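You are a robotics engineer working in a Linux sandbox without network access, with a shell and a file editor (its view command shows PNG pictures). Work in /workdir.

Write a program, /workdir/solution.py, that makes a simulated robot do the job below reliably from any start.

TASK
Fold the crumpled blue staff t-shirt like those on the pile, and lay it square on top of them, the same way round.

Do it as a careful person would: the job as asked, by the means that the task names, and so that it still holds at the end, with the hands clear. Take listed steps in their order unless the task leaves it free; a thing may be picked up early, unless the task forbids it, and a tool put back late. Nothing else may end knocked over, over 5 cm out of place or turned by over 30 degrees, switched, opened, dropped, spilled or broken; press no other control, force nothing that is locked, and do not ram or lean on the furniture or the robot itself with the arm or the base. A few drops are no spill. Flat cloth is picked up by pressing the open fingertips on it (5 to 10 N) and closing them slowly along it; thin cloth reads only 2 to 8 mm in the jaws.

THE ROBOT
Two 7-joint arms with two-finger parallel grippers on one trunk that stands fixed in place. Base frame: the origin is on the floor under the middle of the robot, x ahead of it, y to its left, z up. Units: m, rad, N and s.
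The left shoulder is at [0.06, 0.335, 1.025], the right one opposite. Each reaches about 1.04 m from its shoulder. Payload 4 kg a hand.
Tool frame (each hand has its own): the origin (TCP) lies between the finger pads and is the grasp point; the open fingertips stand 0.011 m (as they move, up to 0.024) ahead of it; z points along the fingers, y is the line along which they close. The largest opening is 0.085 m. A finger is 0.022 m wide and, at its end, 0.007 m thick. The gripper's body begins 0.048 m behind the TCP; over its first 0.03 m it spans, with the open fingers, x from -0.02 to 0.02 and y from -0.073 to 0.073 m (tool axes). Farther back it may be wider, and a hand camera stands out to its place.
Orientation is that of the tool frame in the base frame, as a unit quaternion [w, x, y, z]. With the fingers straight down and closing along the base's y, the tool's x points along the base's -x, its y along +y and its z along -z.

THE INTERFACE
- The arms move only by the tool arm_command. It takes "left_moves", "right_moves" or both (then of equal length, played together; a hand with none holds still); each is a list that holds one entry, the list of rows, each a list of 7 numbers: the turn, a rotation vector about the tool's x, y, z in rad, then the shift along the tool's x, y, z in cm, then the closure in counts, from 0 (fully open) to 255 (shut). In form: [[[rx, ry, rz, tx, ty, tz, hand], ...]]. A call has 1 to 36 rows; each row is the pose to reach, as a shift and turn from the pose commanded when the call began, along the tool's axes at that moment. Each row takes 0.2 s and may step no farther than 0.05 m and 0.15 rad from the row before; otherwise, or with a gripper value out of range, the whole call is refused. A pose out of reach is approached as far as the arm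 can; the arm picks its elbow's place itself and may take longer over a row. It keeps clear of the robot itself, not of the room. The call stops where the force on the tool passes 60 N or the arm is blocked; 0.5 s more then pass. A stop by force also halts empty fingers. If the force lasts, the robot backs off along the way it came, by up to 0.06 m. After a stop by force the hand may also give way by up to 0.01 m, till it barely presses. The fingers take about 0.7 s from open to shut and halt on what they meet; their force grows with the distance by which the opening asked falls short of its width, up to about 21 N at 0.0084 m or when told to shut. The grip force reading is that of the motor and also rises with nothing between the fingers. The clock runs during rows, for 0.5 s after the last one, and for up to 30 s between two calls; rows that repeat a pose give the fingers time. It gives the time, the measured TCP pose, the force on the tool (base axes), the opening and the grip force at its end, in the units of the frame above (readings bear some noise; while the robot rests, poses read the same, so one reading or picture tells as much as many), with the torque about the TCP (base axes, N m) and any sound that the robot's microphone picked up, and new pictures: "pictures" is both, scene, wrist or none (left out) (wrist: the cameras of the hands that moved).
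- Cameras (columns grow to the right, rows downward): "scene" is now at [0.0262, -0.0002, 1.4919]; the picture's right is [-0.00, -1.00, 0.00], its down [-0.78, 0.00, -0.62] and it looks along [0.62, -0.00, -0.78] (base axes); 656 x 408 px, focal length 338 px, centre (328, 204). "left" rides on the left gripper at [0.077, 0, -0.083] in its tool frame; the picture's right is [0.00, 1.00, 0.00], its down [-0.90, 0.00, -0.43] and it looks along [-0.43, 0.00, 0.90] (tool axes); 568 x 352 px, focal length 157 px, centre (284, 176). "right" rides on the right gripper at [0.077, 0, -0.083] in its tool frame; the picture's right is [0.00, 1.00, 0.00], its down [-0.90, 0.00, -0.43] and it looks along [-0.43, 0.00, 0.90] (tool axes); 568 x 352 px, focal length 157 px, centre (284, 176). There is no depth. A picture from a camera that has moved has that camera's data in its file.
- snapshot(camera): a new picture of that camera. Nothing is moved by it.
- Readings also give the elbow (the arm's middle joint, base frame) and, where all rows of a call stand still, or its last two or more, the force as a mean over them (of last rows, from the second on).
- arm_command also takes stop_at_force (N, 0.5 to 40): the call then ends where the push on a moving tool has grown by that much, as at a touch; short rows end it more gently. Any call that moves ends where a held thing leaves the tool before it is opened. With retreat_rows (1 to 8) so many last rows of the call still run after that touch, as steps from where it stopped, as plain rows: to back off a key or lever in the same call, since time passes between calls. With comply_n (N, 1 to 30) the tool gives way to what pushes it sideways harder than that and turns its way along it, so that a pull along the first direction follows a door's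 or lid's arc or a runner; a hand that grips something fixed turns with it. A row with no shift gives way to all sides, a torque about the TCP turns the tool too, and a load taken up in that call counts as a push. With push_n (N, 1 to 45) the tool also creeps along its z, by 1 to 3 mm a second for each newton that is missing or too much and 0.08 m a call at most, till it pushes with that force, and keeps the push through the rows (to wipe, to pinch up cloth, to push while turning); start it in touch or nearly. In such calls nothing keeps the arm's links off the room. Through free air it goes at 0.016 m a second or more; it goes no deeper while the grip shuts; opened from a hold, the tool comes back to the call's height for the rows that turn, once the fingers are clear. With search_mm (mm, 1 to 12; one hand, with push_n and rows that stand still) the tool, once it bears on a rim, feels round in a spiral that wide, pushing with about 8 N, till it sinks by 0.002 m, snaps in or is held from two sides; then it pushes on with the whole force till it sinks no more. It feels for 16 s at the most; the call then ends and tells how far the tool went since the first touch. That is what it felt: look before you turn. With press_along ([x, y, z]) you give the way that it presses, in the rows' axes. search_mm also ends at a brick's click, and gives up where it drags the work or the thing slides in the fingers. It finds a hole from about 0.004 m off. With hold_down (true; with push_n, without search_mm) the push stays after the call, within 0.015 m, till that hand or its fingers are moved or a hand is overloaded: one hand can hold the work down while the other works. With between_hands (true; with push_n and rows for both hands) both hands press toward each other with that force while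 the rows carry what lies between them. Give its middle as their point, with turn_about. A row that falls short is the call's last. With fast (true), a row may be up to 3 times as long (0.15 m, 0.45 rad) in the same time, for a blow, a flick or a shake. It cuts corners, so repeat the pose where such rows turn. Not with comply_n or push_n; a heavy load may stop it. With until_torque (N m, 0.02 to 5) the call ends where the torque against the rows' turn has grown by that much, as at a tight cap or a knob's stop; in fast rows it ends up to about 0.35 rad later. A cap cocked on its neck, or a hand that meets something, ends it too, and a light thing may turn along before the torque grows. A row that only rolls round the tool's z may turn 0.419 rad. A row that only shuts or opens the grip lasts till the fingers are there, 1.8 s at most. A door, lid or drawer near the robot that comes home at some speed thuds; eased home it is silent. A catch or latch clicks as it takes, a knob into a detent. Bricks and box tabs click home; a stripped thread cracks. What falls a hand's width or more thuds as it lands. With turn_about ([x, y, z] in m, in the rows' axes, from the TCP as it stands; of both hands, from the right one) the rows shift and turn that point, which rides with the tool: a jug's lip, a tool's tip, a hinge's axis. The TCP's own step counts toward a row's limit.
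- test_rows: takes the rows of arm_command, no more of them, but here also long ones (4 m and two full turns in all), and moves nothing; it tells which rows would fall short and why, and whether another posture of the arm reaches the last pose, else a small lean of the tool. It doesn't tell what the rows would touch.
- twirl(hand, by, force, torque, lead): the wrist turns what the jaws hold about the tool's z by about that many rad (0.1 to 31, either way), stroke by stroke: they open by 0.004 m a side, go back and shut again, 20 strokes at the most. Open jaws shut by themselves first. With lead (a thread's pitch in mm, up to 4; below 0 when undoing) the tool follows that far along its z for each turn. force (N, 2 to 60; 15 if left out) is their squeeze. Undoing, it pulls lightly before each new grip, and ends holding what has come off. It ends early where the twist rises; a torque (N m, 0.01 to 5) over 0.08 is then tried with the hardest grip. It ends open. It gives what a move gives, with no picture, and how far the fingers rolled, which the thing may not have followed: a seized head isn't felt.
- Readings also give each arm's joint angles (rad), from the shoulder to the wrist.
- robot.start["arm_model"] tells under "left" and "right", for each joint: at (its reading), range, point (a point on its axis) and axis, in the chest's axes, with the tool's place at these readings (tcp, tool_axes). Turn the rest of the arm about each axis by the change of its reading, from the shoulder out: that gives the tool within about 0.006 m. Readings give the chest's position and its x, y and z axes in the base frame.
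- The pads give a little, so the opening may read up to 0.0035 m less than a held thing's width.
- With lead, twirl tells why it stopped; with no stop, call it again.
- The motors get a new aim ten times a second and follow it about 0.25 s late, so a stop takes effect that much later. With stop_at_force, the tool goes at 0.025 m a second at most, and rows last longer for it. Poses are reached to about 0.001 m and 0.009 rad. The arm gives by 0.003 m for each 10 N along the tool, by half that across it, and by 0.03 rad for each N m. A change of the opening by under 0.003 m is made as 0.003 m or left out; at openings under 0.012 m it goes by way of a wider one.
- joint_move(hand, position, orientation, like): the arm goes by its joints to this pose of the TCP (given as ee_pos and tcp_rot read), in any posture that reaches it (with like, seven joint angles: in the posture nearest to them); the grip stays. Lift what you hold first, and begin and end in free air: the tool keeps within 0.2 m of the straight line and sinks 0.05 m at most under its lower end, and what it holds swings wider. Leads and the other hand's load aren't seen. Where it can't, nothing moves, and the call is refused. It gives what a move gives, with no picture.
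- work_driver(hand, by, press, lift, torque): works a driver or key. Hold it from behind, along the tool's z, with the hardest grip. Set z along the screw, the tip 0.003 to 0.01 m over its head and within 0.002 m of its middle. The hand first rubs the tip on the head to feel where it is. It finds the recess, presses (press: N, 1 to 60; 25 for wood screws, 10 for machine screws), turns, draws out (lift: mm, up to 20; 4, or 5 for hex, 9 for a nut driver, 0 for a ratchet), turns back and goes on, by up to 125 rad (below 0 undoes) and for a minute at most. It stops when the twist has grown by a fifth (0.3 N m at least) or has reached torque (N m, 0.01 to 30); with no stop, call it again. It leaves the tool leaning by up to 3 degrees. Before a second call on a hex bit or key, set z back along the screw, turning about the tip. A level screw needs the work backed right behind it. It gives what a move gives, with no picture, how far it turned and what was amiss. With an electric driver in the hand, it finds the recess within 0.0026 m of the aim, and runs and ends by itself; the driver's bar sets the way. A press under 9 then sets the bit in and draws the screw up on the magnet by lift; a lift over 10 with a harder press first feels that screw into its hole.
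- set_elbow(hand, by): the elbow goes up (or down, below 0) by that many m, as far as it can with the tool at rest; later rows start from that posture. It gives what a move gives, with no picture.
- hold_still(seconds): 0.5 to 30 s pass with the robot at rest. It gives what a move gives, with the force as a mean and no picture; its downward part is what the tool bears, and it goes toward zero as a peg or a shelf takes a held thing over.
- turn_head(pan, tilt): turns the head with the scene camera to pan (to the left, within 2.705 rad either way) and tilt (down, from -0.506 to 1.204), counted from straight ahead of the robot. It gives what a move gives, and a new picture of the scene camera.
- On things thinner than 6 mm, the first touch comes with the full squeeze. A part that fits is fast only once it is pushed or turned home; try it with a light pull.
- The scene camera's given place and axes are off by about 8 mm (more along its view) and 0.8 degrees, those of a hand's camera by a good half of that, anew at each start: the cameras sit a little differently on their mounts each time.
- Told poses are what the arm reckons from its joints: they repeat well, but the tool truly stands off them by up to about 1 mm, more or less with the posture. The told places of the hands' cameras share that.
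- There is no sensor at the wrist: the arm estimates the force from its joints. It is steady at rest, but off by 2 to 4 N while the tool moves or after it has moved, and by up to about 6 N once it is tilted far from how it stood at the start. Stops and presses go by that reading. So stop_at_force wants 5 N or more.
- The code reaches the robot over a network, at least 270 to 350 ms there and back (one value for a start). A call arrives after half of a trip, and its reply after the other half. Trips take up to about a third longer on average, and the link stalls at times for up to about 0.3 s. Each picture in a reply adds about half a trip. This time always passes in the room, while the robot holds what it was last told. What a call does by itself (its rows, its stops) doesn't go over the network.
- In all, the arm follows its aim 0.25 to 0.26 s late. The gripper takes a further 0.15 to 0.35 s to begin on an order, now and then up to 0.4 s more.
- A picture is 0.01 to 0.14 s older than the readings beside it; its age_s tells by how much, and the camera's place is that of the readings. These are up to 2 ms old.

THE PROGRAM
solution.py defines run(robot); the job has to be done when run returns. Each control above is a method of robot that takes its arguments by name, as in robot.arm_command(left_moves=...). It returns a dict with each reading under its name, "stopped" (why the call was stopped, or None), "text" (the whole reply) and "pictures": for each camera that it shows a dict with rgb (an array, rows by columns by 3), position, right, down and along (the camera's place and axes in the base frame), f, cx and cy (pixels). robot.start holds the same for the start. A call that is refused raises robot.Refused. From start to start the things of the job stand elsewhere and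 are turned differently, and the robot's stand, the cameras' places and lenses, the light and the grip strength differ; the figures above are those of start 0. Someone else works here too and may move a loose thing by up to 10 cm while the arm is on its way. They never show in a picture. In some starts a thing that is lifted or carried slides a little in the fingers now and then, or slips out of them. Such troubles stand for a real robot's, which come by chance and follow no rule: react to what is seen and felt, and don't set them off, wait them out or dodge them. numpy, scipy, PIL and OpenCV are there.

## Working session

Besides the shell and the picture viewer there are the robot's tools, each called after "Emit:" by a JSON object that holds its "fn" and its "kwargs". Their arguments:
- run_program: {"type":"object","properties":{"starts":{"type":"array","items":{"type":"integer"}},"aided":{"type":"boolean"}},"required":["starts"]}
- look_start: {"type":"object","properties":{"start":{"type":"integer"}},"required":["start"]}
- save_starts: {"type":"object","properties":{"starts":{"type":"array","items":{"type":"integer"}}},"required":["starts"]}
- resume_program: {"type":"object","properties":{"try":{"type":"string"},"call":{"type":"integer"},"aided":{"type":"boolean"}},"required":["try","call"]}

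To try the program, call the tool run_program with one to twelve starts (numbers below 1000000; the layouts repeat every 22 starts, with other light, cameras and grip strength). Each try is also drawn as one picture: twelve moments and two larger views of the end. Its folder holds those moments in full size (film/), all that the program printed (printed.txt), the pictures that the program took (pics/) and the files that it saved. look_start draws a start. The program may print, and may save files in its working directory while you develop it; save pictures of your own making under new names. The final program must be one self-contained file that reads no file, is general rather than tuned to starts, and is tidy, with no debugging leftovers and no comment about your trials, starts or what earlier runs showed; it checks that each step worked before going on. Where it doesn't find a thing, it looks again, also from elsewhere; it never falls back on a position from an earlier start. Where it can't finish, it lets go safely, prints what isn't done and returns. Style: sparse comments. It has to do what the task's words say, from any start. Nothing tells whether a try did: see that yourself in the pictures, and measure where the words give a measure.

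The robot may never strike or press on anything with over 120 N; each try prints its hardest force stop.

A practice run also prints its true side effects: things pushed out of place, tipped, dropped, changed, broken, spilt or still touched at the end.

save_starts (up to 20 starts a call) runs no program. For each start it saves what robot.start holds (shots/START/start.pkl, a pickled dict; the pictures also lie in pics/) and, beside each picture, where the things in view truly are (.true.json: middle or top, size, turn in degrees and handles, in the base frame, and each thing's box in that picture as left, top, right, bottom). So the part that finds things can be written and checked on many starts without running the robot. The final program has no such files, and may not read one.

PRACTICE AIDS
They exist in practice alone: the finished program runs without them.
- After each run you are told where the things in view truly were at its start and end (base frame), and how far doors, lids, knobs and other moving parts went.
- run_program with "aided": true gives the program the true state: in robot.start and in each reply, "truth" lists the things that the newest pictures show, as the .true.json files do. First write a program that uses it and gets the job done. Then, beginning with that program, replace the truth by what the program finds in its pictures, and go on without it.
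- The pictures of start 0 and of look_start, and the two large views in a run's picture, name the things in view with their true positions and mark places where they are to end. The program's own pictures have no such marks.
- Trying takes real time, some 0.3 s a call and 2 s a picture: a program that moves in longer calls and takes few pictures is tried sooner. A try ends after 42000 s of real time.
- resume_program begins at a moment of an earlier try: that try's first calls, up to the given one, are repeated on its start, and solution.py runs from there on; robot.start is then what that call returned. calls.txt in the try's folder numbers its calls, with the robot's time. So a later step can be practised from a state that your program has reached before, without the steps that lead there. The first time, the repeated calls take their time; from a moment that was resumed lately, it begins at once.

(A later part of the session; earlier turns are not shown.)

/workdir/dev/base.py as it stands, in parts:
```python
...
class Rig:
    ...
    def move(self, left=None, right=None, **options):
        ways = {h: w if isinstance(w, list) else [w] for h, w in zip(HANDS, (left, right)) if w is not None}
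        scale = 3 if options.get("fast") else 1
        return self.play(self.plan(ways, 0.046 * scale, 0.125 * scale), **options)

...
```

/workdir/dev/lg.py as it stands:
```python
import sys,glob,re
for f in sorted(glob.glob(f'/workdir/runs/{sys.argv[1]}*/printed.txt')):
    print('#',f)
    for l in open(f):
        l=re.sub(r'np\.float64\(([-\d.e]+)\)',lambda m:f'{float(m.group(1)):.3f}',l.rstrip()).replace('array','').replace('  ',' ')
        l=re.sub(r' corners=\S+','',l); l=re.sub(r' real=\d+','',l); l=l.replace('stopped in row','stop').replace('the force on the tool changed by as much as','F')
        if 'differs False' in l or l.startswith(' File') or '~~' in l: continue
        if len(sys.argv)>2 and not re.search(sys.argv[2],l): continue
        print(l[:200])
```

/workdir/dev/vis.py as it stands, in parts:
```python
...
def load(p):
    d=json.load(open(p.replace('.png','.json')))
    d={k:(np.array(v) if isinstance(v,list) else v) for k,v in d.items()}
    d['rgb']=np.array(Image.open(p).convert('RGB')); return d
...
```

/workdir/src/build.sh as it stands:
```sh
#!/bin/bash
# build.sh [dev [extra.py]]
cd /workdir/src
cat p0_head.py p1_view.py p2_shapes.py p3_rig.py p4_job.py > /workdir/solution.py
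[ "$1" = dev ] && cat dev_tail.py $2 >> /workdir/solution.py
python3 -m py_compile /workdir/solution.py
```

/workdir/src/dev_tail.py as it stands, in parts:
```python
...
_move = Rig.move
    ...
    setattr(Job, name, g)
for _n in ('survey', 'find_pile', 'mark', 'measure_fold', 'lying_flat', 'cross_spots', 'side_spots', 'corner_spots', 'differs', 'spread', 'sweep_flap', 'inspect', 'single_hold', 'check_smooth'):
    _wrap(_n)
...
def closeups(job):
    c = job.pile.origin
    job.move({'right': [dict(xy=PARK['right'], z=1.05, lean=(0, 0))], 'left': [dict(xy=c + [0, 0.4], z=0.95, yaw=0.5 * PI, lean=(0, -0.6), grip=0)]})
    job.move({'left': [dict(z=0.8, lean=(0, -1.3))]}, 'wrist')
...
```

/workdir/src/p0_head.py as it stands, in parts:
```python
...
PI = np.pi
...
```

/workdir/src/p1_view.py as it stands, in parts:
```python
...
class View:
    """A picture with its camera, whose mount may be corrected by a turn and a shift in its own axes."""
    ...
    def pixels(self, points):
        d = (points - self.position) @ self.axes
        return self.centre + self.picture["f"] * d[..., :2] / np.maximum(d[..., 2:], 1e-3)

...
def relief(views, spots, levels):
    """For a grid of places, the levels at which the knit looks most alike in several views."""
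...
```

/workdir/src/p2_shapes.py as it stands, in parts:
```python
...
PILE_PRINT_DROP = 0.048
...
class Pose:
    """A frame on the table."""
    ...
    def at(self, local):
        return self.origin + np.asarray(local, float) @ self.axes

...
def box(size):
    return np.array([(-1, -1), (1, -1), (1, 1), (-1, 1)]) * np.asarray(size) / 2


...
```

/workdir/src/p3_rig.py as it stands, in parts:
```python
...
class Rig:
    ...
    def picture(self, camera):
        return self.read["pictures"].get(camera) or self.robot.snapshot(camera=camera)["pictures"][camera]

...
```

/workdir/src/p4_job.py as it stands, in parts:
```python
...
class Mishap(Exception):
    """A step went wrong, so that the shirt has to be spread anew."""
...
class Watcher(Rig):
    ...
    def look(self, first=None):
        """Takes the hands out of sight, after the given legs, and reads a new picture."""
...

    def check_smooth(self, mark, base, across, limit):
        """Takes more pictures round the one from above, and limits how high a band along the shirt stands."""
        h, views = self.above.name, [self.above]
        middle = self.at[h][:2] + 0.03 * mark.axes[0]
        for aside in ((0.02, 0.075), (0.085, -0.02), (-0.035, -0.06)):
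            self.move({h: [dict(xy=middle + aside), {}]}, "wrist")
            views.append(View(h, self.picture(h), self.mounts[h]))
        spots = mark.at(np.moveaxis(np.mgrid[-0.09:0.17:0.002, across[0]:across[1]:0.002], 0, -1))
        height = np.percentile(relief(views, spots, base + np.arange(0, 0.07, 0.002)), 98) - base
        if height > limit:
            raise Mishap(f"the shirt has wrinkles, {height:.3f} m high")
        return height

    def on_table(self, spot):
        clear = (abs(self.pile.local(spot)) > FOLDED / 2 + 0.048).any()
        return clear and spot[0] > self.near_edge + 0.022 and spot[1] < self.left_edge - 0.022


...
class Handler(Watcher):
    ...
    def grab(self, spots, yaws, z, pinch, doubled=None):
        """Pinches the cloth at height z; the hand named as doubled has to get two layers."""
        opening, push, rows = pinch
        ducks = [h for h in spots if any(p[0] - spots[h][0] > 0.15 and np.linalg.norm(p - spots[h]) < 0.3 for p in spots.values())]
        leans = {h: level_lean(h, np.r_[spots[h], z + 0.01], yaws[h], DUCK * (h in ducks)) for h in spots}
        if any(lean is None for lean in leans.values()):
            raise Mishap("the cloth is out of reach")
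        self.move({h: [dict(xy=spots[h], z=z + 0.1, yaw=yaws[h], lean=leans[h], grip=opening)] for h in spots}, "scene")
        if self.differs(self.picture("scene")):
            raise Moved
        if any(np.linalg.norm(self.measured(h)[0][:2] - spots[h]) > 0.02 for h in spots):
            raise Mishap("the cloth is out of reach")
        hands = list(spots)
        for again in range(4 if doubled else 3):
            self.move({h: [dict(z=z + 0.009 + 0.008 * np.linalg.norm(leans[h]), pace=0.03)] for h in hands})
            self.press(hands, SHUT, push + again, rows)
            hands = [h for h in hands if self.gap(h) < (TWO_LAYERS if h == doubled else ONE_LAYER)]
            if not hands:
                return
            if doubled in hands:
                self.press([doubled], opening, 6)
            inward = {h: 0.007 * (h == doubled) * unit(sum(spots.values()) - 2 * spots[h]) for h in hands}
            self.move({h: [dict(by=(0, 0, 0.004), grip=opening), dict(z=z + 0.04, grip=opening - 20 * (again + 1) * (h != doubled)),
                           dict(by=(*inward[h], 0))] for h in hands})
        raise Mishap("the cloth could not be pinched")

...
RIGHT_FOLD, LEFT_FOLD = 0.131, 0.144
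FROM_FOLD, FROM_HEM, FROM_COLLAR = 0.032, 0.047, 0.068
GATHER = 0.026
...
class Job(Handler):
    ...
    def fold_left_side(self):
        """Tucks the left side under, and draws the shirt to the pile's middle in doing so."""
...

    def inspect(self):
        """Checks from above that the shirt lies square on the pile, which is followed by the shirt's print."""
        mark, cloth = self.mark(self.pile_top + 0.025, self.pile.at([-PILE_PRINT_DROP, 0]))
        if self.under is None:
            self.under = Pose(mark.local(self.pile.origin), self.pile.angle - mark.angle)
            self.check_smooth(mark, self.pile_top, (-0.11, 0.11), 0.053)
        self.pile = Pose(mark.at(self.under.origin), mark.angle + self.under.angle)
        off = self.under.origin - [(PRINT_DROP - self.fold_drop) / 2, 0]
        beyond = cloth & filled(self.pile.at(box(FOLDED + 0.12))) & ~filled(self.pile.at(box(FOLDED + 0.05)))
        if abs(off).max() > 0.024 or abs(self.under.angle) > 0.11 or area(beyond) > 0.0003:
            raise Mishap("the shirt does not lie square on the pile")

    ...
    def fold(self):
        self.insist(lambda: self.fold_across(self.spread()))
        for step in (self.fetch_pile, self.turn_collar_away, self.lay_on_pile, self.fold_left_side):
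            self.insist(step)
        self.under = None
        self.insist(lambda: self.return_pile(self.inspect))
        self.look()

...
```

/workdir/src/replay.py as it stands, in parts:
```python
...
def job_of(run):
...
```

```bash
cd /workdir; cat dev/mkx.py; cut -c1-200 src/extra.py; grep -n -E ' (26[0-9]|27[0-9]|33[0-9])\.[0-9] s' runs/038_start11/calls.txt; cat src/t_over.py; cat dev/vis.py | head -30
```

```text
"""mkx.py state.pkl body.py -> builds solution.py that restores the job and runs body(job, robot)"""
import sys,subprocess
blob=open(sys.argv[1],'rb').read()
src=open(sys.argv[2]).read()
open('/workdir/src/extra.py','w').write(f"\nBLOB = {blob!r}\n{src}\ndef run(robot):\n    job = restore(robot, BLOB)\n    job.see(job.picture('scene'))\n    body(job, robot)\n")
subprocess.run(['./build.sh','dev','extra.py'],cwd='/workdir/src',check=True)

BLOB = b'\x80\x04\x95\x8a\x05\x00\x00\x00\x00\x00\x00}\x94(\x8c\x03aim\x94}\x94(\x8c\x04left\x94\x8c\x16numpy._core.multiarray\x94\x8c\x0c_reconstruct\x94\x93\x94\x8c\x05numpy\x94\x8c\x07ndarray\x94\x
DX, ROWS, PUSH = 0.009, 8, 10
def rest(job):
    z = job.pile_top
    mark = Pose((0.664, -0.222), np.radians(4))
    across = min(LEFT_FOLD, FOLDED[1] / 2 - 0.027 - job.pile.local(mark.origin)[1])
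    goal = job.over_pile(across - GATHER).shifted([-DX, 0])
    job.lift(goal, 0.215, z + 0.245, {"left": (DUCK, -0.4)})
    job.lay(goal, [(0.215, z + 0.23), (0.165, z + 0.16), (0.05, z + 0.06), (0, z + 0.026)], {"left": (DUCK, 0)})
    job.under = None
    try: job.inspect()
    except Mishap as e: print(e)
def body(job, robot):
    z = job.pile_top
    xy = {h: job.at[h][:2].copy() for h in HANDS}
    _move(job, {h: [dict(xy=xy[h] + (DX, 0), z=z + 0.03, grip=80), dict(z=z + 0.007 + 0.008 * np.linalg.norm(job.at[h][5:]), pace=0.03)] for h in HANDS})
    down = unit(sum(-job.aim[h][1][2] for h in HANDS))
    for _ in range(3):
        why = _move(job, {h: [dict(grip=SHUT, rows=ROWS)] for h in HANDS}, push_n=PUSH, press_along=down.tolist())
        print(why, [round(1000 * job.gap(h), 1) for h in HANDS], job.read['clock'], round(_time.time() - _T0), flush=True)
        if max(map(job.gap, HANDS)) < 0.012: break
        print(job.text[:900])
    rest(job)

def run(robot):
    job = restore(robot, BLOB)
    job.see(job.picture('scene'))
    body(job, robot)
61:61 262.0 s arm_command
62:62 266.2 s arm_command
63:63 268.7 s arm_command
64:64 270.5 s arm_command
65:65 272.5 s arm_command
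66:66 278.1 s arm_command
81:81 332.5 s arm_command
82:82 337.0 s arm_command
83:83 338.7 s arm_command
"""overhead looks in the print's frame"""
import sys; sys.path.insert(0,'/workdir/src')
from replay import *
def looks(pats):
    out=[]
    for pat in pats:
      for run in sorted(glob.glob(f'/workdir/runs/{pat}*')):
        try: j=job_of(run)
        except Exception: j=None
        if not glob.glob(run+'/state_*.pkl'):
            j=job_of('/workdir/runs/025_start8'); j.mounts={h:np.zeros(6) for h in ('left','right','scene')}
        last=None
        for f in sorted(glob.glob(run+'/pics/*_left.png')+glob.glob(run+'/pics/*_right.png')):
            n=os.path.basename(f)[:-4]; h=n[4:]; p=load(f)
            if int(n[:3])<6 or p['along'][2]>-0.93: continue
            z=p["position"][2]
            z=0.75 if z<1.16 else 0.794 if z<1.194 else 0.804
            v=View(h,p,j.mounts[h]); marks,cloth=j.marks(v,z)
            marks=[m for m in marks if np.linalg.norm(m.origin-p['position'][:2])<0.13]
            if not marks: continue
            out.append((os.path.basename(run)+' '+n,v,z,marks[0].shifted([0,0.004]),cloth))
    return out
if __name__=='__main__':
    ims=[]
    for name,v,z,mark,cloth in looks(sys.argv[2:]):
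        g=np.stack(np.meshgrid(np.arange(0.27,-0.17,-0.002),np.arange(0.2,-0.2,-0.002),indexing='ij'),-1)
        top=v.top(z); im=np.dstack([sample(top[...,c],mark.at(g)) for c in range(3)]).clip(0,255).astype(np.uint8)
        im=np.ascontiguousarray(im); cv2.putText(im,name.replace('start','s')+f' {z}',(2,12),0,0.36,(255,255,0),1); ims.append(im)
    c=int(sys.argv[1])
    while len(ims)%c: ims.append(ims[0]*0)
    Image.fromarray(np.vstack([np.hstack(ims[i:i+c]) for i in range(0,len(ims),c)])).save('/workdir/pics/t.png')
import numpy as np, cv2, json, pickle
from PIL import Image
def load(p):
    d=json.load(open(p.replace('.png','.json')))
    d={k:(np.array(v) if isinstance(v,list) else v) for k,v in d.items()}
    d['rgb']=np.array(Image.open(p).convert('RGB')); return d
def proj(pic,P):
    d=np.asarray(P,float)-pic['position']
    z=d@pic['along']
    return np.stack([pic['cx']+pic['f']*(d@pic['right'])/z,pic['cy']+pic['f']*(d@pic['down'])/z],-1)
def top(pic,z=0.742,x=(0.3,1.3),y=(-0.9,0.8),res=0.002,grid=True):
    xs=np.arange(x[1],x[0],-res); ys=np.arange(y[1],y[0],-res)
    X,Y=np.meshgrid(xs,ys,indexing='ij')
    uv=proj(pic,np.stack([X,Y,np.full_like(X,z)],-1)).astype(np.float32)
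    im=cv2.remap(pic['rgb'],uv[...,0]-.5,uv[...,1]-.5,cv2.INTER_CUBIC)
    if grid:
        for gx in np.arange(np.ceil(x[0]*10)/10,x[1],0.1):
            r=int(round((x[1]-gx)/res))
            cv2.putText(im,f'{gx:.1f}',(0,r+4),0,0.4,(255,255,0),1)
            for gy in np.arange(np.ceil(y[0]*10)/10,y[1],0.1):
                c=int(round((y[1]-gy)/res)); cv2.circle(im,(c,r),1,(255,0,0),-1)
        for gy in np.arange(np.ceil(y[0]*10)/10,y[1],0.1):
            c=int(round((y[1]-gy)/res)); cv2.putText(im,f'{gy:.1f}',(c-12,12),0,0.4,(255,255,0),1)
    return im
```

```bash
cd /workdir/src; python3 - <<'EOF'
s=open('p4_job.py').read()
def rep(a,b):
    global s
    assert s.count(a)==1,(a,s.count(a))
    s=s.replace(a,b)
rep("p[0] - spots[h][0] > 0.15 and np.linalg.norm(p - spots[h]) < 0.3","p[0] - spots[h][0] > 0.15 and abs(p[1] - spots[h][1]) < 0.22")
rep("0.032, 0.047, 0.068","0.032, 0.047, 0.082")
open('p4_job.py','w').write(s)
EOF
cat > ../dev/x2.py <<'EOF'
def heights(job):
    mark = job.mark(job.pile_top + 0.025, job.pile.at([-PILE_PRINT_DROP, 0]))[0]
    h, views = job.above.name, [job.above]
    middle = job.at[h][:2] + 0.03 * mark.axes[0]
    for aside in ((0.02, 0.075), (0.085, -0.02), (-0.035, -0.06)):
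        _move(job, {h: [dict(xy=middle + aside), {}]}, "wrist")
        views.append(View(h, job.picture(h), job.mounts[h]))
    spots = mark.at(np.moveaxis(np.mgrid[-0.09:0.17:0.002, -0.11:0.11:0.002], 0, -1))
    H = relief(views, spots, job.pile_top + np.arange(0, 0.07, 0.002)) - job.pile_top
    print('RELIEF', np.percentile(H, [5, 25, 50, 75, 90, 98]), flush=True)
    return spots, ndi.gaussian_filter(H, 3)
def body(job, robot):
    global FROM_COLLAR
    FROM_COLLAR = 0.068
    job.fold_left_side()
    spots, H = heights(job)
    for k in range(5):
        p = spots.reshape(-1, 2)[H.argmax()]
        print('PAT', p, H.max())
        job.move({'right': [dict(xy=p, z=job.pile_top + 0.075, grip=170, lean=(0, 0)), dict(z=job.pile_top + H.max() + 0.005)]})
        job.move({'right': [dict(z=job.pile_top + 0.004, pace=0.005)]}, stop_at_force=7)
        job.move({'right': [dict(z=job.pile_top + 0.075, pace=0.03)]})
        H[np.linalg.norm(spots - p, axis=2) < 0.04] = 0
    job.look()
    heights(job)
EOF
cd ..; python3 dev/mkx.py runs/038_start11/state_262.0.pkl dev/x2.py
```

```text
(no output)
```

Emit:
{"fn": "resume_program", "kwargs": {"try": "038_start11", "call": 61, "aided": true}}

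```text
start 11: the program crashed; ended at 272 s after 4 calls; force stops 0; side effects: staff pile was pushed out of place; picture: runs/039_start11/film.png
truly, at the start (base frame, m): blue staff t-shirt middle [0.717, 0.032, 0.761], its own corners (two of the hem, then the upper outer ends) [[0.64, -0.076, 0.742], [0.647, -0.109, 0.742], [0.588, 0.124, 0.742], [0.661, 0.254, 0.747]], the middle of its top edge [0.797, 0.201, 0.745], 27% lying open
truly, at the end (base frame, m): blue staff t-shirt middle [0.689, -0.182, 0.782], its own corners (two of the hem, then the upper outer ends) [[0.831, 0.0, 0.742], [0.827, -0.242, 0.78], [0.726, -0.147, 0.78], [0.753, 0.1, 0.745]], the middle of its top edge [0.867, -0.246, 0.781], 39% lying open
[mark] t=266.0 real=1612  | l [0.594 0.222 1.075] e=2/4 F=[-2. -1.  1.] g=85.2
[mark] t=267.8 real=1614  | l [0.665 0.22  1.075] e=1/3 F=[-2. -1.  1.] g=85.2
[mark] t=269.7 real=1616  | l [0.594 0.299 1.075] e=1/4 F=[-1. -2.  1.] g=85.2
[mark] t=271.8 real=1617  | l [0.594 0.139 1.075] e=1/4 F=[-1. -1. -0.] g=85.2
Traceback (most recent call last):
  File "solution.py", line 1227, in run
    body(job, robot)
    ~~~~^^^^^^^^^^^^
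  File "solution.py", line 1212, in body
    job.fold_left_side()
    ~~~~~~~~~~~~~~~~~~^^
  File "solution.py", line 1023, in fold_left_side
    mark, z = self.mark(self.pile_top + 0.015, self.expected)[0], self.pile_top
              ~~~~~~~~~^^^^^^^^^^^^^^^^^^^^^^^^^^^^^^^^^^^^^^
  File "solution.py", line 1147, in g
    r = f(self, *a, **k)
  File "solution.py", line 633, in mark
    raise Mishap("the shirt's print is not to be seen")
<run_path>.Mishap: the shirt's print is not to be seen
```

```bash
cd /workdir; sed -i 's/^    job.fold_left_side()/    job.expected = job.pile.at([-PILE_PRINT_DROP, -OVERSHOOT])\n    job.fold_left_side()/' dev/x2.py; python3 dev/mkx.py runs/038_start11/state_262.0.pkl dev/x2.py
```

```text
(no output)
```

Emit:
{"fn": "resume_program", "kwargs": {"try": "038_start11", "call": 61, "aided": true}}

```text
start 11: the program ran to its end; ended at 356 s after 35 calls; force stops 0; side effects: staff pile was pushed out of place; picture: runs/040_start11/film.png
truly, at the start (base frame, m): blue staff t-shirt middle [0.717, 0.032, 0.761], its own corners (two of the hem, then the upper outer ends) [[0.64, -0.076, 0.742], [0.647, -0.109, 0.742], [0.588, 0.124, 0.742], [0.661, 0.254, 0.747]], the middle of its top edge [0.797, 0.201, 0.745], 27% lying open
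truly, at the end (base frame, m): blue staff t-shirt middle [0.683, -0.193, 0.791], its own corners (two of the hem, then the upper outer ends) [[0.809, -0.166, 0.781], [0.825, -0.24, 0.781], [0.728, -0.147, 0.78], [0.74, -0.222, 0.785]], the middle of its top edge [0.866, -0.194, 0.781], 29% lying open; folded blue t-shirt middle [0.703, -0.195, 0.769], turned -89.0 degrees; folded blue t-shirt middle [0.709, -0.201, 0.749], turned -92.0 degrees
652, -0.187]), np.float64(3.2)) 
RELIEF [0.01  0.018 0.026 0.03  0.032 0.034]
PAT [ 0.722 -0.231] 0.034483179500136865
[body] t=316.4 real=490  | r [ 0.722 -0.229  0.819] e=2/6 F=[-0.  0.  2.] g=28.0
[body] t=318.7 real=527 stopped in row 7 (right hand): the force on the tool changed by as much as was asked; the  | r [ 0.722 -0.229  0.8  ] e=0/7 F=[-2. -1.  5.] g=28.0
[body] t=320.0 real=548  | r [ 0.722 -0.229  0.853] e=2/4 F=[-0. -1. -0.] g=28.0
PAT [ 0.712 -0.192] 0.03397364679727769
[body] t=322.1 real=563  | r [ 0.712 -0.192  0.817] e=2/5 F=[-0. -1. -0.] g=28.0
[body] t=324.3 real=597 stopped in row 6 (right hand): the force on the tool changed by as much as was asked; the  | r [ 0.714 -0.192  0.8  ] e=0/4 F=[-2. -0.  3.] g=28.0
[body] t=325.7 real=618  | r [ 0.713 -0.191  0.853] e=2/8 F=[-1. -0.  0.] g=28.0
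PAT [ 0.663 -0.168] 0.03380677227827188
[body] t=327.4 real=624  | r [ 0.662 -0.169  0.819] e=1/7 F=[-1.  1.  1.] g=28.0
[body] t=329.5 real=659 stopped in row 6 (right hand): the force on the tool changed by as much as was asked; the  | r [ 0.663 -0.169  0.8  ] e=0/7 F=[-1. -1.  3.] g=28.0
[body] t=330.8 real=678  | r [ 0.662 -0.168  0.853] e=2/6 F=[-0.  0. -1.] g=28.0
PAT [ 0.711 -0.27 ] 0.03237480021593617
[body] t=332.4 real=683  | r [ 0.71  -0.27   0.818] e=1/4 F=[-0. -1.  1.] g=28.0
[body] t=334.6 real=718 stopped in row 7 (right hand): the force on the tool changed by as much as was asked; the  | r [ 0.71  -0.27   0.798] e=0/4 F=[-3.  0.  3.] g=28.0
[body] t=335.9 real=737  | r [ 0.71  -0.27   0.854] e=1/6 F=[-1.  0. -1.] g=28.0
PAT [ 0.567 -0.278] 0.0318771289191003
[body] t=338.5 real=752  | r [ 0.567 -0.277  0.816] e=1/6 F=[-1. -0.  1.] g=28.0
[body] t=340.7 real=783 stopped in row 6 (right hand): the force on the tool changed by as much as was asked; the  | r [ 0.567 -0.277  0.799] e=0/6 F=[-1. -0.  5.] g=28.0
[body] t=342.1 real=802  | r [ 0.566 -0.277  0.854] e=1/4 F=[-1. -1. -1.] g=28.0
[look] t=345.4 real=807  | l [0.48  0.62  1.049] e=1/5 F=[-1.  0.  0.] g=41.6 | r [ 0.419 -0.68   1.051] e=2/2 F=[-0.  0.  0.] g=28.0
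      corners=[[0.852,-0.327,0.794],[0.844,-0.04,0.8],[0.52,-0.064,0.804],[0.53,-0.319,0.807]] top_z=0.823 own_corners=[[0.809,-0.166,0.781],[0.825,-0.24,0.781],[0.728,-0.147,0.78],[0.74,-0.222,0.785]] lies_open=0.29 neck=[0.866,-0.194,0.781]
[mark] t=349.8 real=810  | r [ 0.595 -0.184  1.083] e=2/9 F=[-1.  1.  0.] g=85.2
  == mark (array([ 0.654, -0.189]), np.float64(2.3)) 
RELIEF [0.01  0.016 0.024 0.026 0.028 0.03 ]
```

```bash
cd /workdir; python3 dev/lg.py 040 | head -24 | cut -c1-190; ls runs/040_start11/pics runs/039_start11/pics | grep png | tr '\n' ' '; cat src/replay.py | head -40
```

```text
# /workdir/runs/040_start11/printed.txt
[mark] t=265.6 | r [ 0.597 -0.221 1.076] e=2/6 F=[-1. -1. -0.] g=84.8
 == mark (([ 0.654, -0.232]), -1.900)
[check_smooth] t=267.6 | r [ 0.647 -0.147 1.077] e=2/6 F=[-1. -1. 1.] g=84.8
[check_smooth] t=269.6 | r [ 0.712 -0.242 1.074] e=1/6 F=[-2. -1. 0.] g=84.8
[check_smooth] t=271.5 | r [ 0.591 -0.282 1.074] e=1/6 F=[-0. -2. 2.] g=84.8
 == check_smooth 0.028000000000000025
[grab] t=277.1 | l [ 0.564 -0.084 0.881] e=2/2 F=[-2. -3. 1.] g=58.4 | r [ 0.811 -0.092 0.88 ] e=1/7 F=[ 0. 1. -0.] g=60.0
[grab] t=279.9 | l [ 0.564 -0.084 0.795] e=1/3 F=[ 1. -2. 3.] g=58.4 | r [ 0.812 -0.092 0.791] e=1/4 F=[-1. -0. 0.] g=58.0
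[grab] t=290.1 | l [ 0.567 -0.085 0.794] e=0/12 F=[ 1. -2. 11.] g=7.2 | r [ 0.812 -0.09  0.793] e=0/14 F=[-1. 1. 11.] g=8.4
[lift] t=293.0 | l [ 0.552 -0.28  1.016] e=9/5 F=[-0. -3. -2.] g=4.4 | r [ 0.806 -0.281 1.013] e=12/10 F=[-2. 0. 0.] g=4.8
[lay] t=295.7 | l [ 0.554 -0.117 0.84 ] e=1/11 F=[ 2. -3. 2.] g=4.4 | r [ 0.806 -0.112 0.842] e=2/7 F=[-2. -2. -1.] g=4.8
[lay] t=297.3 | l [ 0.553 -0.067 0.807] e=2/8 F=[ 1. -3. 2.] g=4.4 | r [ 0.805 -0.063 0.805] e=1/2 F=[-2. -2. 1.] g=4.8
[look] t=303.2 | l [0.479 0.62 1.048] e=2/13 F=[-1. 0. 0.] g=41.6 | r [ 0.42 -0.681 1.048] e=3/12 F=[-2. 1. -0.] g=41.6
   top_z=0.832 own_corners=[[0.809,-0.166,0.781],[0.825,-0.24,0.781],[0.728,-0.147,0.78],[0.74,-0.222,0.787]] lies_open=0.29 neck=[0.866,-0.193,0.781]
[mark] t=307.6 | r [ 0.596 -0.184 1.086] e=2/4 F=[-1. -0. -0.] g=85.2
 == mark (([ 0.652, -0.187]), 3.200)
RELIEF [0.01 0.018 0.026 0.03 0.032 0.034]
PAT [ 0.722 -0.231] 0.034483179500136865
[body] t=316.4 | r [ 0.722 -0.229 0.819] e=2/6 F=[-0. 0. 2.] g=28.0
[body] t=318.7 stop 7 (right hand): F was asked; the | r [ 0.722 -0.229 0.8 ] e=0/7 F=[-2. -1. 5.] g=28.0
[body] t=320.0 | r [ 0.722 -0.229 0.853] e=2/4 F=[-0. -1. -0.] g=28.0
PAT [ 0.712 -0.192] 0.03397364679727769
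[body] t=322.1 | r [ 0.712 -0.192 0.817] e=2/5 F=[-0. -1. -0.] g=28.0
088_scene.png 089_left.png 090_left.png 091_left.png 092_left.png 089_scene.png 090_right.png 091_right.png 092_right.png 093_right.png 094_scene.png 097_scene.png 100_scene.png 101_right.png 102_right.png 103_right.png 104_right.png 122_scene.png 123_right.png 124_right.png 125_right.png 126_right.png """replay.py run:pic,pic ... : what the spreading step decides on saved pictures"""
import sys,glob,os,pickle; sys.path.insert(0,'/workdir/dev')
from vis import load, Image
src=''.join(open(f'/workdir/src/{f}.py').read() for f in ('p0_head','p1_view','p2_shapes','p3_rig','p4_job'))
exec(src)
np.set_printoptions(suppress=True,precision=3,linewidth=200)
def job_of(run):
    j=Job.__new__(Job)
    fs=sorted(glob.glob(run+'/**/state_*.pkl',recursive=True),key=lambda f:float(f.split('state_')[-1][:-4]))
    if fs:
        for k,v in pickle.load(open(fs[0],'rb')).items():
            setattr(j,k,Pose(*v[1:]) if isinstance(v,tuple) and len(v)==3 and isinstance(v[0],str) else v)
    else:
        s=int(run.split('start')[-1]); j.mounts=pickle.load(open('/workdir/src/cal.pkl','rb'))[s][1]
        j.table,j.print_z,j.pile_top,j.near_edge,j.left_edge=0.74,0.775,0.779,0.48,0.508; j.pile=Pose((0.71,-0.504),0.02)
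    j.tried=[]; return j
if __name__=='__main__':
    ims=[]
    for a in sys.argv[1:]:
        r,ps=a.split(':'); run=glob.glob(f'/workdir/runs/{r}*')[0]; j=job_of(run)
        for p in ps.split(','):
            j.see(load(f'{run}/pics/{int(p):03d}_scene.png')); m=j.shirt(); pose=fit_shirt(m); e=Edge(m); model=rim(SHIRT); ok=e.matches(model,pose,0.016)
            side=j.side_spots(pose,m) if area(m)>0.2 else None
            try: hold=side or j.corner_spots(m)
            except Mishap: hold=({},{})
            flat=j.lying_flat(pose,m)
            if flat and j.cross_spots(flat): hold=j.cross_spots(flat); pose=flat; ok=e.matches(model,pose,0.016)
            txt=f"{r} {p} fit={ok.mean():.2f} A={area(m):.2f} w={1e4*area(j.white&m):.0f} {'FLAT' if flat else ''} {'side' if side else 'corner'}"
            print(txt,pose.origin,round(np.degrees(pose.angle)),hold[0])
            im=j.top.clip(0,255).astype(np.uint8); C=lambda q:tuple(np.round(cells(q)).astype(int).tolist())
            for q,k in zip(pose.at(model[0]),ok): cv2.circle(im,C(q),0,(0,255,0) if k else (255,0,0),-1)
            for h,q in hold[0].items(): cv2.circle(im,C(q),4,(255,255,0) if h=='left' else (255,0,255),2)
            im=np.ascontiguousarray(im[65:400,230:660][::-1,::-1]); cv2.putText(im,txt,(3,12),0,0.42,(255,255,0),1); ims.append(im)
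    while len(ims)%4: ims.append(ims[0]*0)
    Image.fromarray(np.vstack([np.hstack(ims[i:i+4]) for i in range(0,len(ims),4)])).save('/workdir/pics/t.png')
```

```bash
cd /workdir/src; F=1.3 python3 t_rel.py 040_start11; cat > t_slab.py <<'EOF'
from replay import *
j=job_of('/workdir/runs/040_start11')
ims=[]
for n in ('089','100','122'):
    p=load(f'/workdir/runs/040_start11/pics/{n}_scene.png'); v=View('scene',p,j.mounts['scene'])
    K=5; im=cv2.resize(p['rgb'],None,fx=K,fy=K,interpolation=cv2.INTER_CUBIC)
    for pose,col in ((j.pile,(255,255,0)),(Pose((0.703,-0.195),0.017),(255,0,0))):
        for z in (0.779,0.759):
            for q in v.pixels(np.c_[pose.at(box((0.356,0.278))),[z]*4]): cv2.circle(im,tuple(((q+0.5)*K).astype(int).tolist()),2,col,-1)
    c=(v.pixels(np.array([0.53,-0.19,0.77]))*K).astype(int)
    ims.append(im[c[1]-120:c[1]+70,c[0]-380:c[0]+400])
a=np.array(Image.open('/workdir/pics/t.png')); b=np.vstack(ims)
H=max(len(a),len(b)); Image.fromarray(np.hstack([np.pad(x,((0,H-len(x)),(0,0),(0,0))) for x in (a,b)])).save('/workdir/pics/t.png')
EOF
python3 t_slab.py
```

```text
040_start11 090_right 6 12 20 24 28 30 0.4
040_start11 101_right 8 16 24 30 34 34 0.4
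040_start11 123_right 6 14 22 26 28 30 0.4
```

View /workdir/pics/t.png

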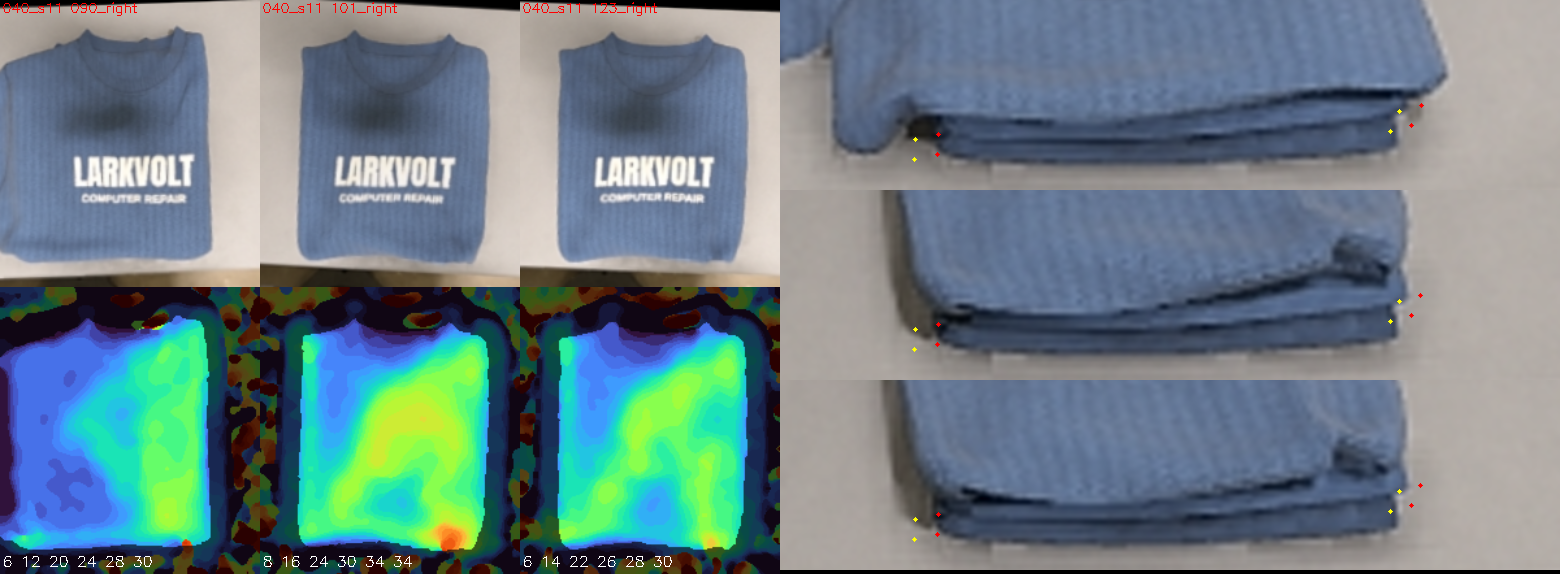

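```bash
cd /workdir; grep -n ' 303.2 s' runs/040_start11/calls.txt; python3 - <<'EOF'
s=open('/workdir/src/p4_job.py').read()
a='''    def inspect(self):
'''
b='''    def pat(self):
        """Presses the folded shirt flat with the open fingertips."""
        z = self.pile_top
        for x, y in itertools.product(np.linspace(0.11, -0.15, 5), (0.073, -0.073)):
            self.move({"right": [dict(z=max(self.at["right"][2], z + 0.065)),
                                 dict(xy=self.pile.at([x, y]), yaw=self.pile.angle - PI, grip=0), dict(z=z + 0.036)]})
            self.move({"right": [dict(z=z + 0.008, pace=0.005)]}, stop_at_force=7)
        self.move({"right": [dict(z=z + 0.1)]})

'''
assert s.count(a)==1
open('/workdir/src/p4_job.py','w').write(s.replace(a,b+a))
s=open('/workdir/dev/x2.py').read()
s=s[:s.index('def body')]+'''def body(job, robot):
    job.pat()
    heights(job)
    job.look()
    closeups(job)
'''
open('/workdir/dev/x3.py','w').write(s)
EOF
ls runs/040_start11/*.pkl; python3 dev/mkx.py runs/040_start11/state_303.2.pkl dev/x3.py
```

```text
72:72 303.2 s arm_command
runs/040_start11/state_303.2.pkl
runs/040_start11/state_345.4.pkl
```

Emit:
{"fn": "resume_program", "kwargs": {"try": "040_start11", "call": 72, "aided": true}}

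```text
start 11: the program ran to its end; ended at 373 s after 28 calls; force stops 0; side effects: staff pile was pushed out of place; picture: runs/041_start11/film.png
truly, at the start (base frame, m): blue staff t-shirt middle [0.717, 0.032, 0.761], its own corners (two of the hem, then the upper outer ends) [[0.64, -0.076, 0.742], [0.647, -0.109, 0.742], [0.588, 0.124, 0.742], [0.661, 0.254, 0.747]], the middle of its top edge [0.797, 0.201, 0.745], 27% lying open
truly, at the end (base frame, m): blue staff t-shirt middle [0.682, -0.193, 0.791], its own corners (two of the hem, then the upper outer ends) [[0.809, -0.166, 0.781], [0.825, -0.24, 0.781], [0.726, -0.15, 0.78], [0.74, -0.222, 0.784]], the middle of its top edge [0.866, -0.194, 0.781], 30% lying open; folded blue t-shirt middle [0.703, -0.195, 0.769], turned -89.0 degrees; folded blue t-shirt middle [0.709, -0.201, 0.749], turned -92.0 degrees
[pat] t=308.9 real=463  | r [ 0.809 -0.108  0.816] e=0/10 F=[-0. -1.  0.] g=85.2
[pat] t=310.9 real=478  | r [ 0.808 -0.108  0.785] e=3/7 F=[-1. -1.  3.] g=85.2
[pat] t=313.4 real=499  | r [ 0.811 -0.254  0.816] e=0/9 F=[-1. -1.  0.] g=85.2
[pat] t=315.5 real=519  | r [ 0.811 -0.254  0.788] e=1/10 F=[ 1. -0.  4.] g=85.2
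[pat] t=317.8 real=537  | r [ 0.744 -0.108  0.817] e=1/8 F=[-0. -0.  0.] g=85.2
[pat] t=319.9 real=554  | r [ 0.744 -0.109  0.788] e=0/9 F=[-1.  0.  3.] g=85.2
[pat] t=322.9 real=579  | r [ 0.746 -0.254  0.817] e=2/9 F=[-2.  0.  0.] g=85.2
[pat] t=325.8 real=612  | r [ 0.746 -0.255  0.789] e=2/8 F=[-1.  0.  4.] g=85.2
[pat] t=328.2 real=636  | r [ 0.678 -0.11   0.815] e=1/9 F=[-0. -0.  1.] g=85.2
[pat] t=330.3 real=656  | r [ 0.679 -0.111  0.788] e=1/8 F=[-2.  0.  3.] g=85.2
[pat] t=332.7 real=678  | r [ 0.681 -0.256  0.817] e=1/8 F=[-0. -1.  1.] g=85.2
[pat] t=334.8 real=697  | r [ 0.681 -0.256  0.788] e=1/6 F=[-2.  0.  4.] g=85.2
[pat] t=337.2 real=719  | r [ 0.613 -0.111  0.815] e=1/9 F=[-2.  0.  1.] g=85.2
[pat] t=339.3 real=737  | r [ 0.613 -0.111  0.787] e=1/8 F=[-1.  0.  3.] g=85.2
[pat] t=341.7 real=756  | r [ 0.616 -0.257  0.817] e=1/6 F=[-1. -1.  1.] g=85.2
[pat] t=343.7 real=770  | r [ 0.615 -0.257  0.788] e=1/9 F=[-1.  0.  3.] g=85.2
[pat] t=346.2 real=792  | r [ 0.549 -0.112  0.816] e=1/9 F=[-2. -1.  1.] g=85.2
[pat] t=348.2 real=812  | r [ 0.549 -0.112  0.788] e=1/8 F=[-2.  0.  3.] g=85.2
[pat] t=350.6 real=838  | r [ 0.551 -0.259  0.816] e=1/8 F=[-0.  0.  1.] g=85.2
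[pat] t=352.6 real=868  | r [ 0.55  -0.258  0.788] e=1/8 F=[-0.  0.  1.] g=85.2
[pat] t=353.9 real=885  | r [ 0.55  -0.258  0.881] e=1/8 F=[ 0. -0.  1.] g=85.2
[mark] t=355.9 real=891  | r [ 0.595 -0.182  1.085] e=1/4 F=[-1.  0.  0.] g=85.2
  == mark (array([ 0.653, -0.188]), np.float64(2.3)) 
RELIEF [0.012 0.016 0.026 0.028 0.03  0.032]
[look] t=365.4 real=900  | l [0.481 0.62  1.051] e=1/10 F=[-0.  1.  0.] g=41.6 | r [ 0.421 -0.681  1.053] e=3/9 F=[-0.  1.  1.] g=85.2
      corners=[[0.852,-0.327,0.793],[0.844,-0.039,0.799],[0.527,-0.052,0.791],[0.53,-0.322,0.806]] top_z=0.821 own_corners=[[0.809,-0.166,0.781],[0.825,-0.24,0.781],[0.726,-0.15,0.78],[0.74,-0.222,0.784]] lies_open=0.3 neck=[0.866,-0.194,0.781]
[closeups] t=370.1 real=903  | r [ 0.421 -0.679  1.05 ] e=1/11 F=[-1. -0.  0.] g=85.2 | l [0.703 0.221 0.946] e=6/15 F=[-4. -0. -4.] g=85.2
[closeups] t=372.9 real=905  | l [0.7   0.218 0.8  ] e=1/4 F=[-2. -0. -4.] g=85.2
```

```bash
cd /workdir/src; F=1.8 python3 t_rel.py 041_start11; python3 - <<'EOF'
from PIL import Image
import glob
a=Image.open('/workdir/pics/t.png')
f=sorted(glob.glob('/workdir/runs/041_start11/pics/*_left.png'))[-1]
b=Image.open(f).crop((150,70,420,250)).resize((675,450),Image.LANCZOS)
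f=sorted(glob.glob('/workdir/runs/041_start11/pics/*_scene.png'))
c=[Image.open(x).crop((315,110,455,240)).resize((364,338),Image.LANCZOS) for x in (f[0],f[-1])]
W=Image.new('RGB',(a.width+730,max(a.height,790))); W.paste(a,(0,0)); W.paste(b,(a.width,0)); W.paste(c[0],(a.width,452)); W.paste(c[1],(a.width+366,452)); W.save('/workdir/pics/t.png')
EOF
```

```text
Traceback (most recent call last):
  File "/workdir/src/t_rel.py", line 35, in <module>
    w=max(r.shape[1] for r in rows)
ValueError: max() iterable argument is empty
```

View /workdir/pics/t.png

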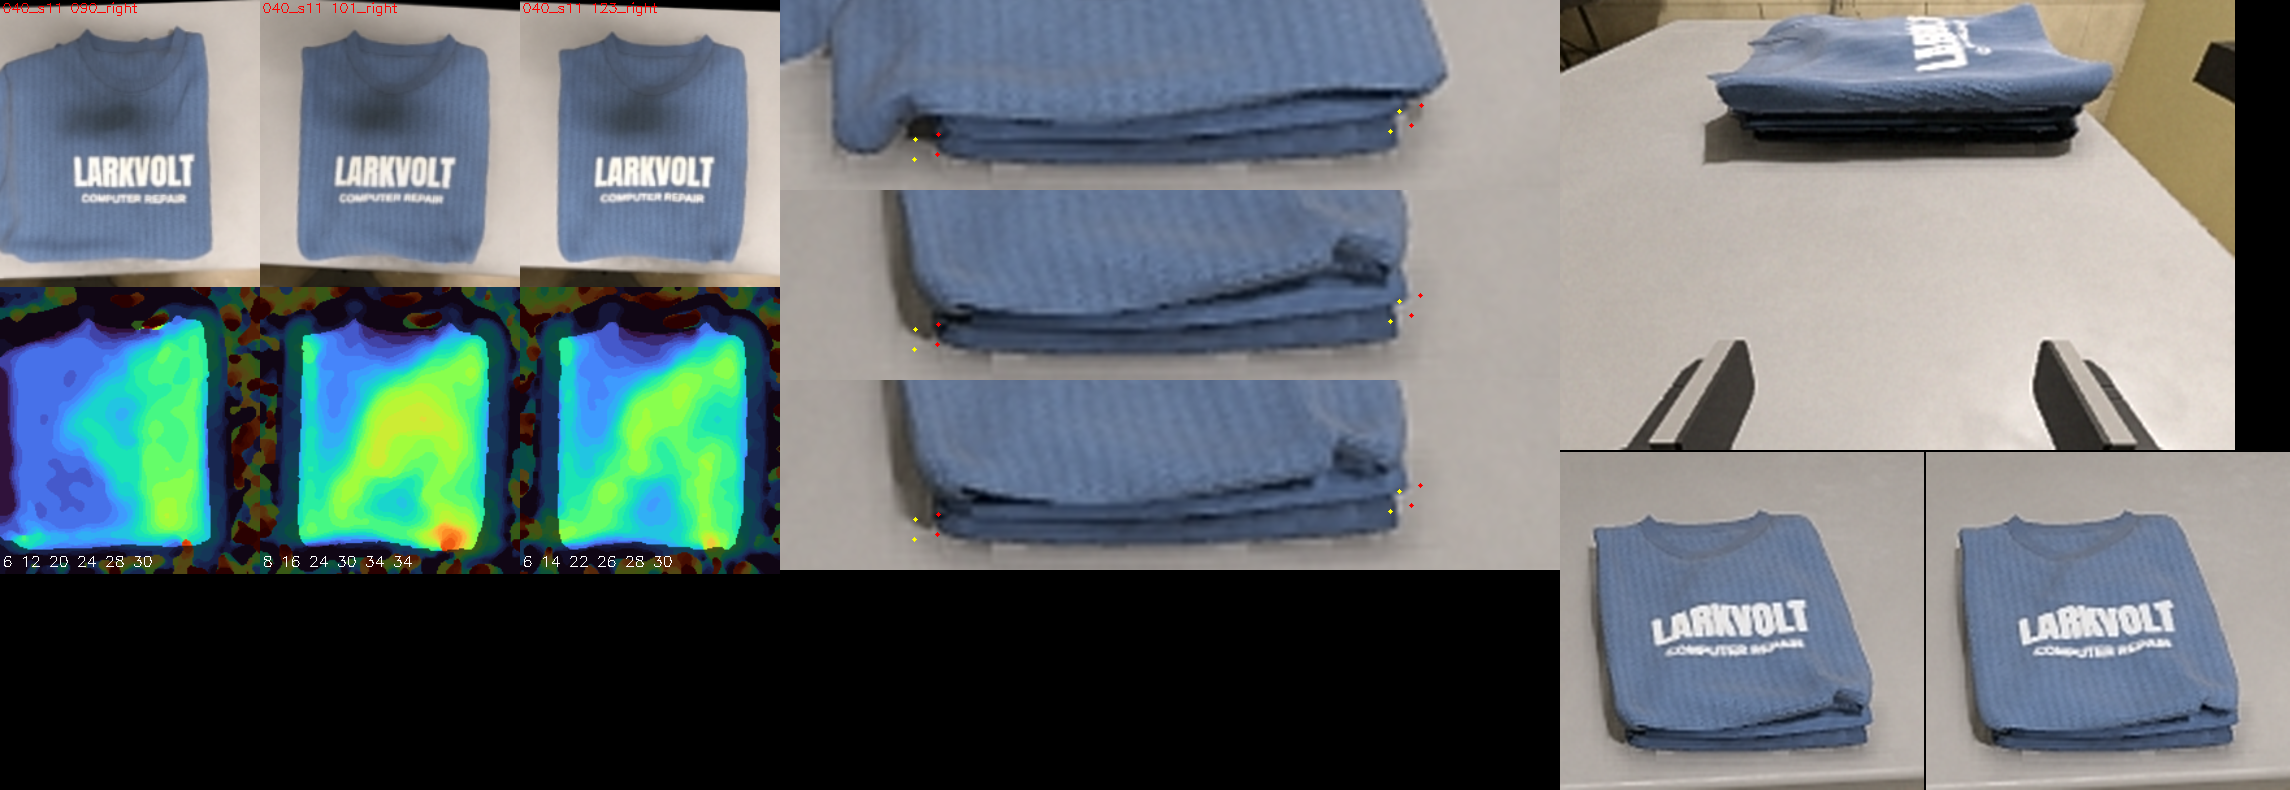

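```bash
cd /workdir/src; python3 - <<'EOF'
s=open('p4_job.py').read()
def rep(a,b):
    global s
    assert s.count(a)==1,(a,s.count(a))
    s=s.replace(a,b)
def swap(start,end,new):
    global s
    i=s.index(start); j=s.index(end,i); s=s[:i]+new+s[j:]
swap('    def check_smooth(','    def on_table(','''    def heights(self, mark, base, across):
        """Takes more pictures round the one from above; gives spots in a band along the shirt, and their heights."""
        h, views = self.above.name, [self.above]
        middle = self.at[h][:2] + 0.03 * mark.axes[0]
        for aside in ((0.02, 0.075), (0.085, -0.02), (-0.035, -0.06)):
            self.move({h: [dict(xy=middle + aside), {}]}, "wrist")
            views.append(View(h, self.picture(h), self.mounts[h]))
        spots = mark.at(np.moveaxis(np.mgrid[-0.11:0.17:0.002, across[0]:across[1]:0.002], 0, -1))
        return spots, relief(views, spots, base + np.arange(0, 0.07, 0.002)) - base

    def check_smooth(self, mark, base, across, limit):
        """Limits the height of the band, but for its end on the cross fold's bulge."""
        height = np.percentile(self.heights(mark, base, across)[1][10:], 98)
        if height > limit:
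            raise Mishap(f"the shirt has wrinkles, {height:.3f} m high")

''')
swap('    def pat(self):','    def inspect(','''    def mark_on_pile(self):
        return self.mark(self.pile_top + 0.025, self.pile.at([-PILE_PRINT_DROP, 0]))

    def pat(self):
        """Presses the highest spots of the folded shirt down."""
        z = self.pile_top
        spots, heights = self.heights(self.mark_on_pile()[0], z, (-0.115, 0.115))
        heights = ndi.gaussian_filter(heights, 3)
        for _ in range(9):
            if heights.max() < 0.027:
                return
            spot = spots.reshape(-1, 2)[heights.argmax()]
            self.move({"right": [dict(xy=spot, z=z + 0.07, grip=160, lean=(0, 0)), dict(z=z + 0.038)]})
            self.move({"right": [dict(z=z + 0.01, pace=0.005)]}, stop_at_force=7)
            self.move({"right": [dict(z=z + 0.07)]})
            heights[np.linalg.norm(spots - spot, axis=2) < 0.04] = 0

''')
rep("        mark, cloth = self.mark(self.pile_top + 0.025, self.pile.at([-PILE_PRINT_DROP, 0]))\n","        mark, cloth = self.mark_on_pile()\n")
rep("(-0.11, 0.11), 0.053)","(-0.11, 0.11), 0.037)")
rep("self.lay_on_pile, self.fold_left_side):","self.lay_on_pile, self.fold_left_side, self.pat):")
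open('p4_job.py','w').write(s)
d=open('dev_tail.py').read()
d=d.replace(", 'check_smooth'):","):")
d+='''
_heights = Job.heights
def _heights2(self, *a):
    r = _heights(self, *a); print('  == heights', np.percentile(r[1][10:], [5, 25, 50, 75, 90, 98]), flush=True); return r
Job.heights = _heights2
'''
open('dev_tail.py','w').write(d)
t=open('t_mock.py').read()
EOF
cat ../dev/mock.py; ls ../shots/0 ../shots/0/pics; ls ../runs/*/pics/* 2>/dev/null | wc -l;  ls -d ../runs/*/pics ../runs/*.png
```

```text
import pickle, json, numpy as np, sys
from scipy.spatial.transform import Rotation as Rot
class Mock:
    class Refused(Exception): pass
    def __init__(s,i):
        s.start=pickle.load(open(f'/workdir/shots/{i}/start.pkl','rb'))
        s.start['truth']=json.load(open(f'/workdir/shots/{i}/pics/000_scene.true.json'))['things']
        s.r=dict(s.start); s.n=0
    def arm_command(s,**k):
        m=3 if k.get('fast') else 1
        for h in ('left','right'):
            if h+'_moves' not in k: continue
            rows=np.array(k[h+'_moves'][0],float); assert 1<=len(rows)<=36
            a=np.vstack([np.zeros(7),rows]); R=Rot.from_rotvec(a[:,:3])
            dt=(R[:-1].inv()*R[1:]).magnitude().max(); dp=np.linalg.norm(np.diff(a[:,3:6],axis=0),axis=1).max()
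            if dt>0.15*m or dp>5*m: print('REFUSED',h,dt,dp)
            w,x,y,z=s.r[h+'_tcp_rot']; R0=Rot.from_quat([x,y,z,w])
            s.r[h+'_ee_pos']=list(s.r[h+'_ee_pos']+R0.apply(rows[-1,3:6]/100))
            x,y,z,w=(R0*R[-1]).as_quat(); s.r[h+'_tcp_rot']=[w,x,y,z]
            s.r[h+'_finger_gap']=max(0.004,0.085*(1-rows[-1,6]/255))
        s.r['clock']+=0.2*len(rows)+0.9
        return dict(s.r)
    def turn_head(s,**k): return dict(s.r)
    def hold_still(s,**k): return dict(s.r)
    def test_rows(s,**k): return dict(s.r,text='')
    def snapshot(s,**k): return dict(s.r)
if __name__=='__main__':
    sys.path.insert(0,'/workdir'); import solution
    for i in sys.argv[1:]: solution.run(Mock(int(i)))
../shots/0:
pics
start.pkl

../shots/0/pics:
000_left.json
000_left.png
000_left.true.json
000_right.json
000_right.png
000_right.true.json
000_scene.json
000_scene.png
000_scene.true.json
58
../runs/039_start11/pics
../runs/040_start11/pics
../runs/041_start11/picsls: cannot access '../runs/*.png': No such file or directory
```

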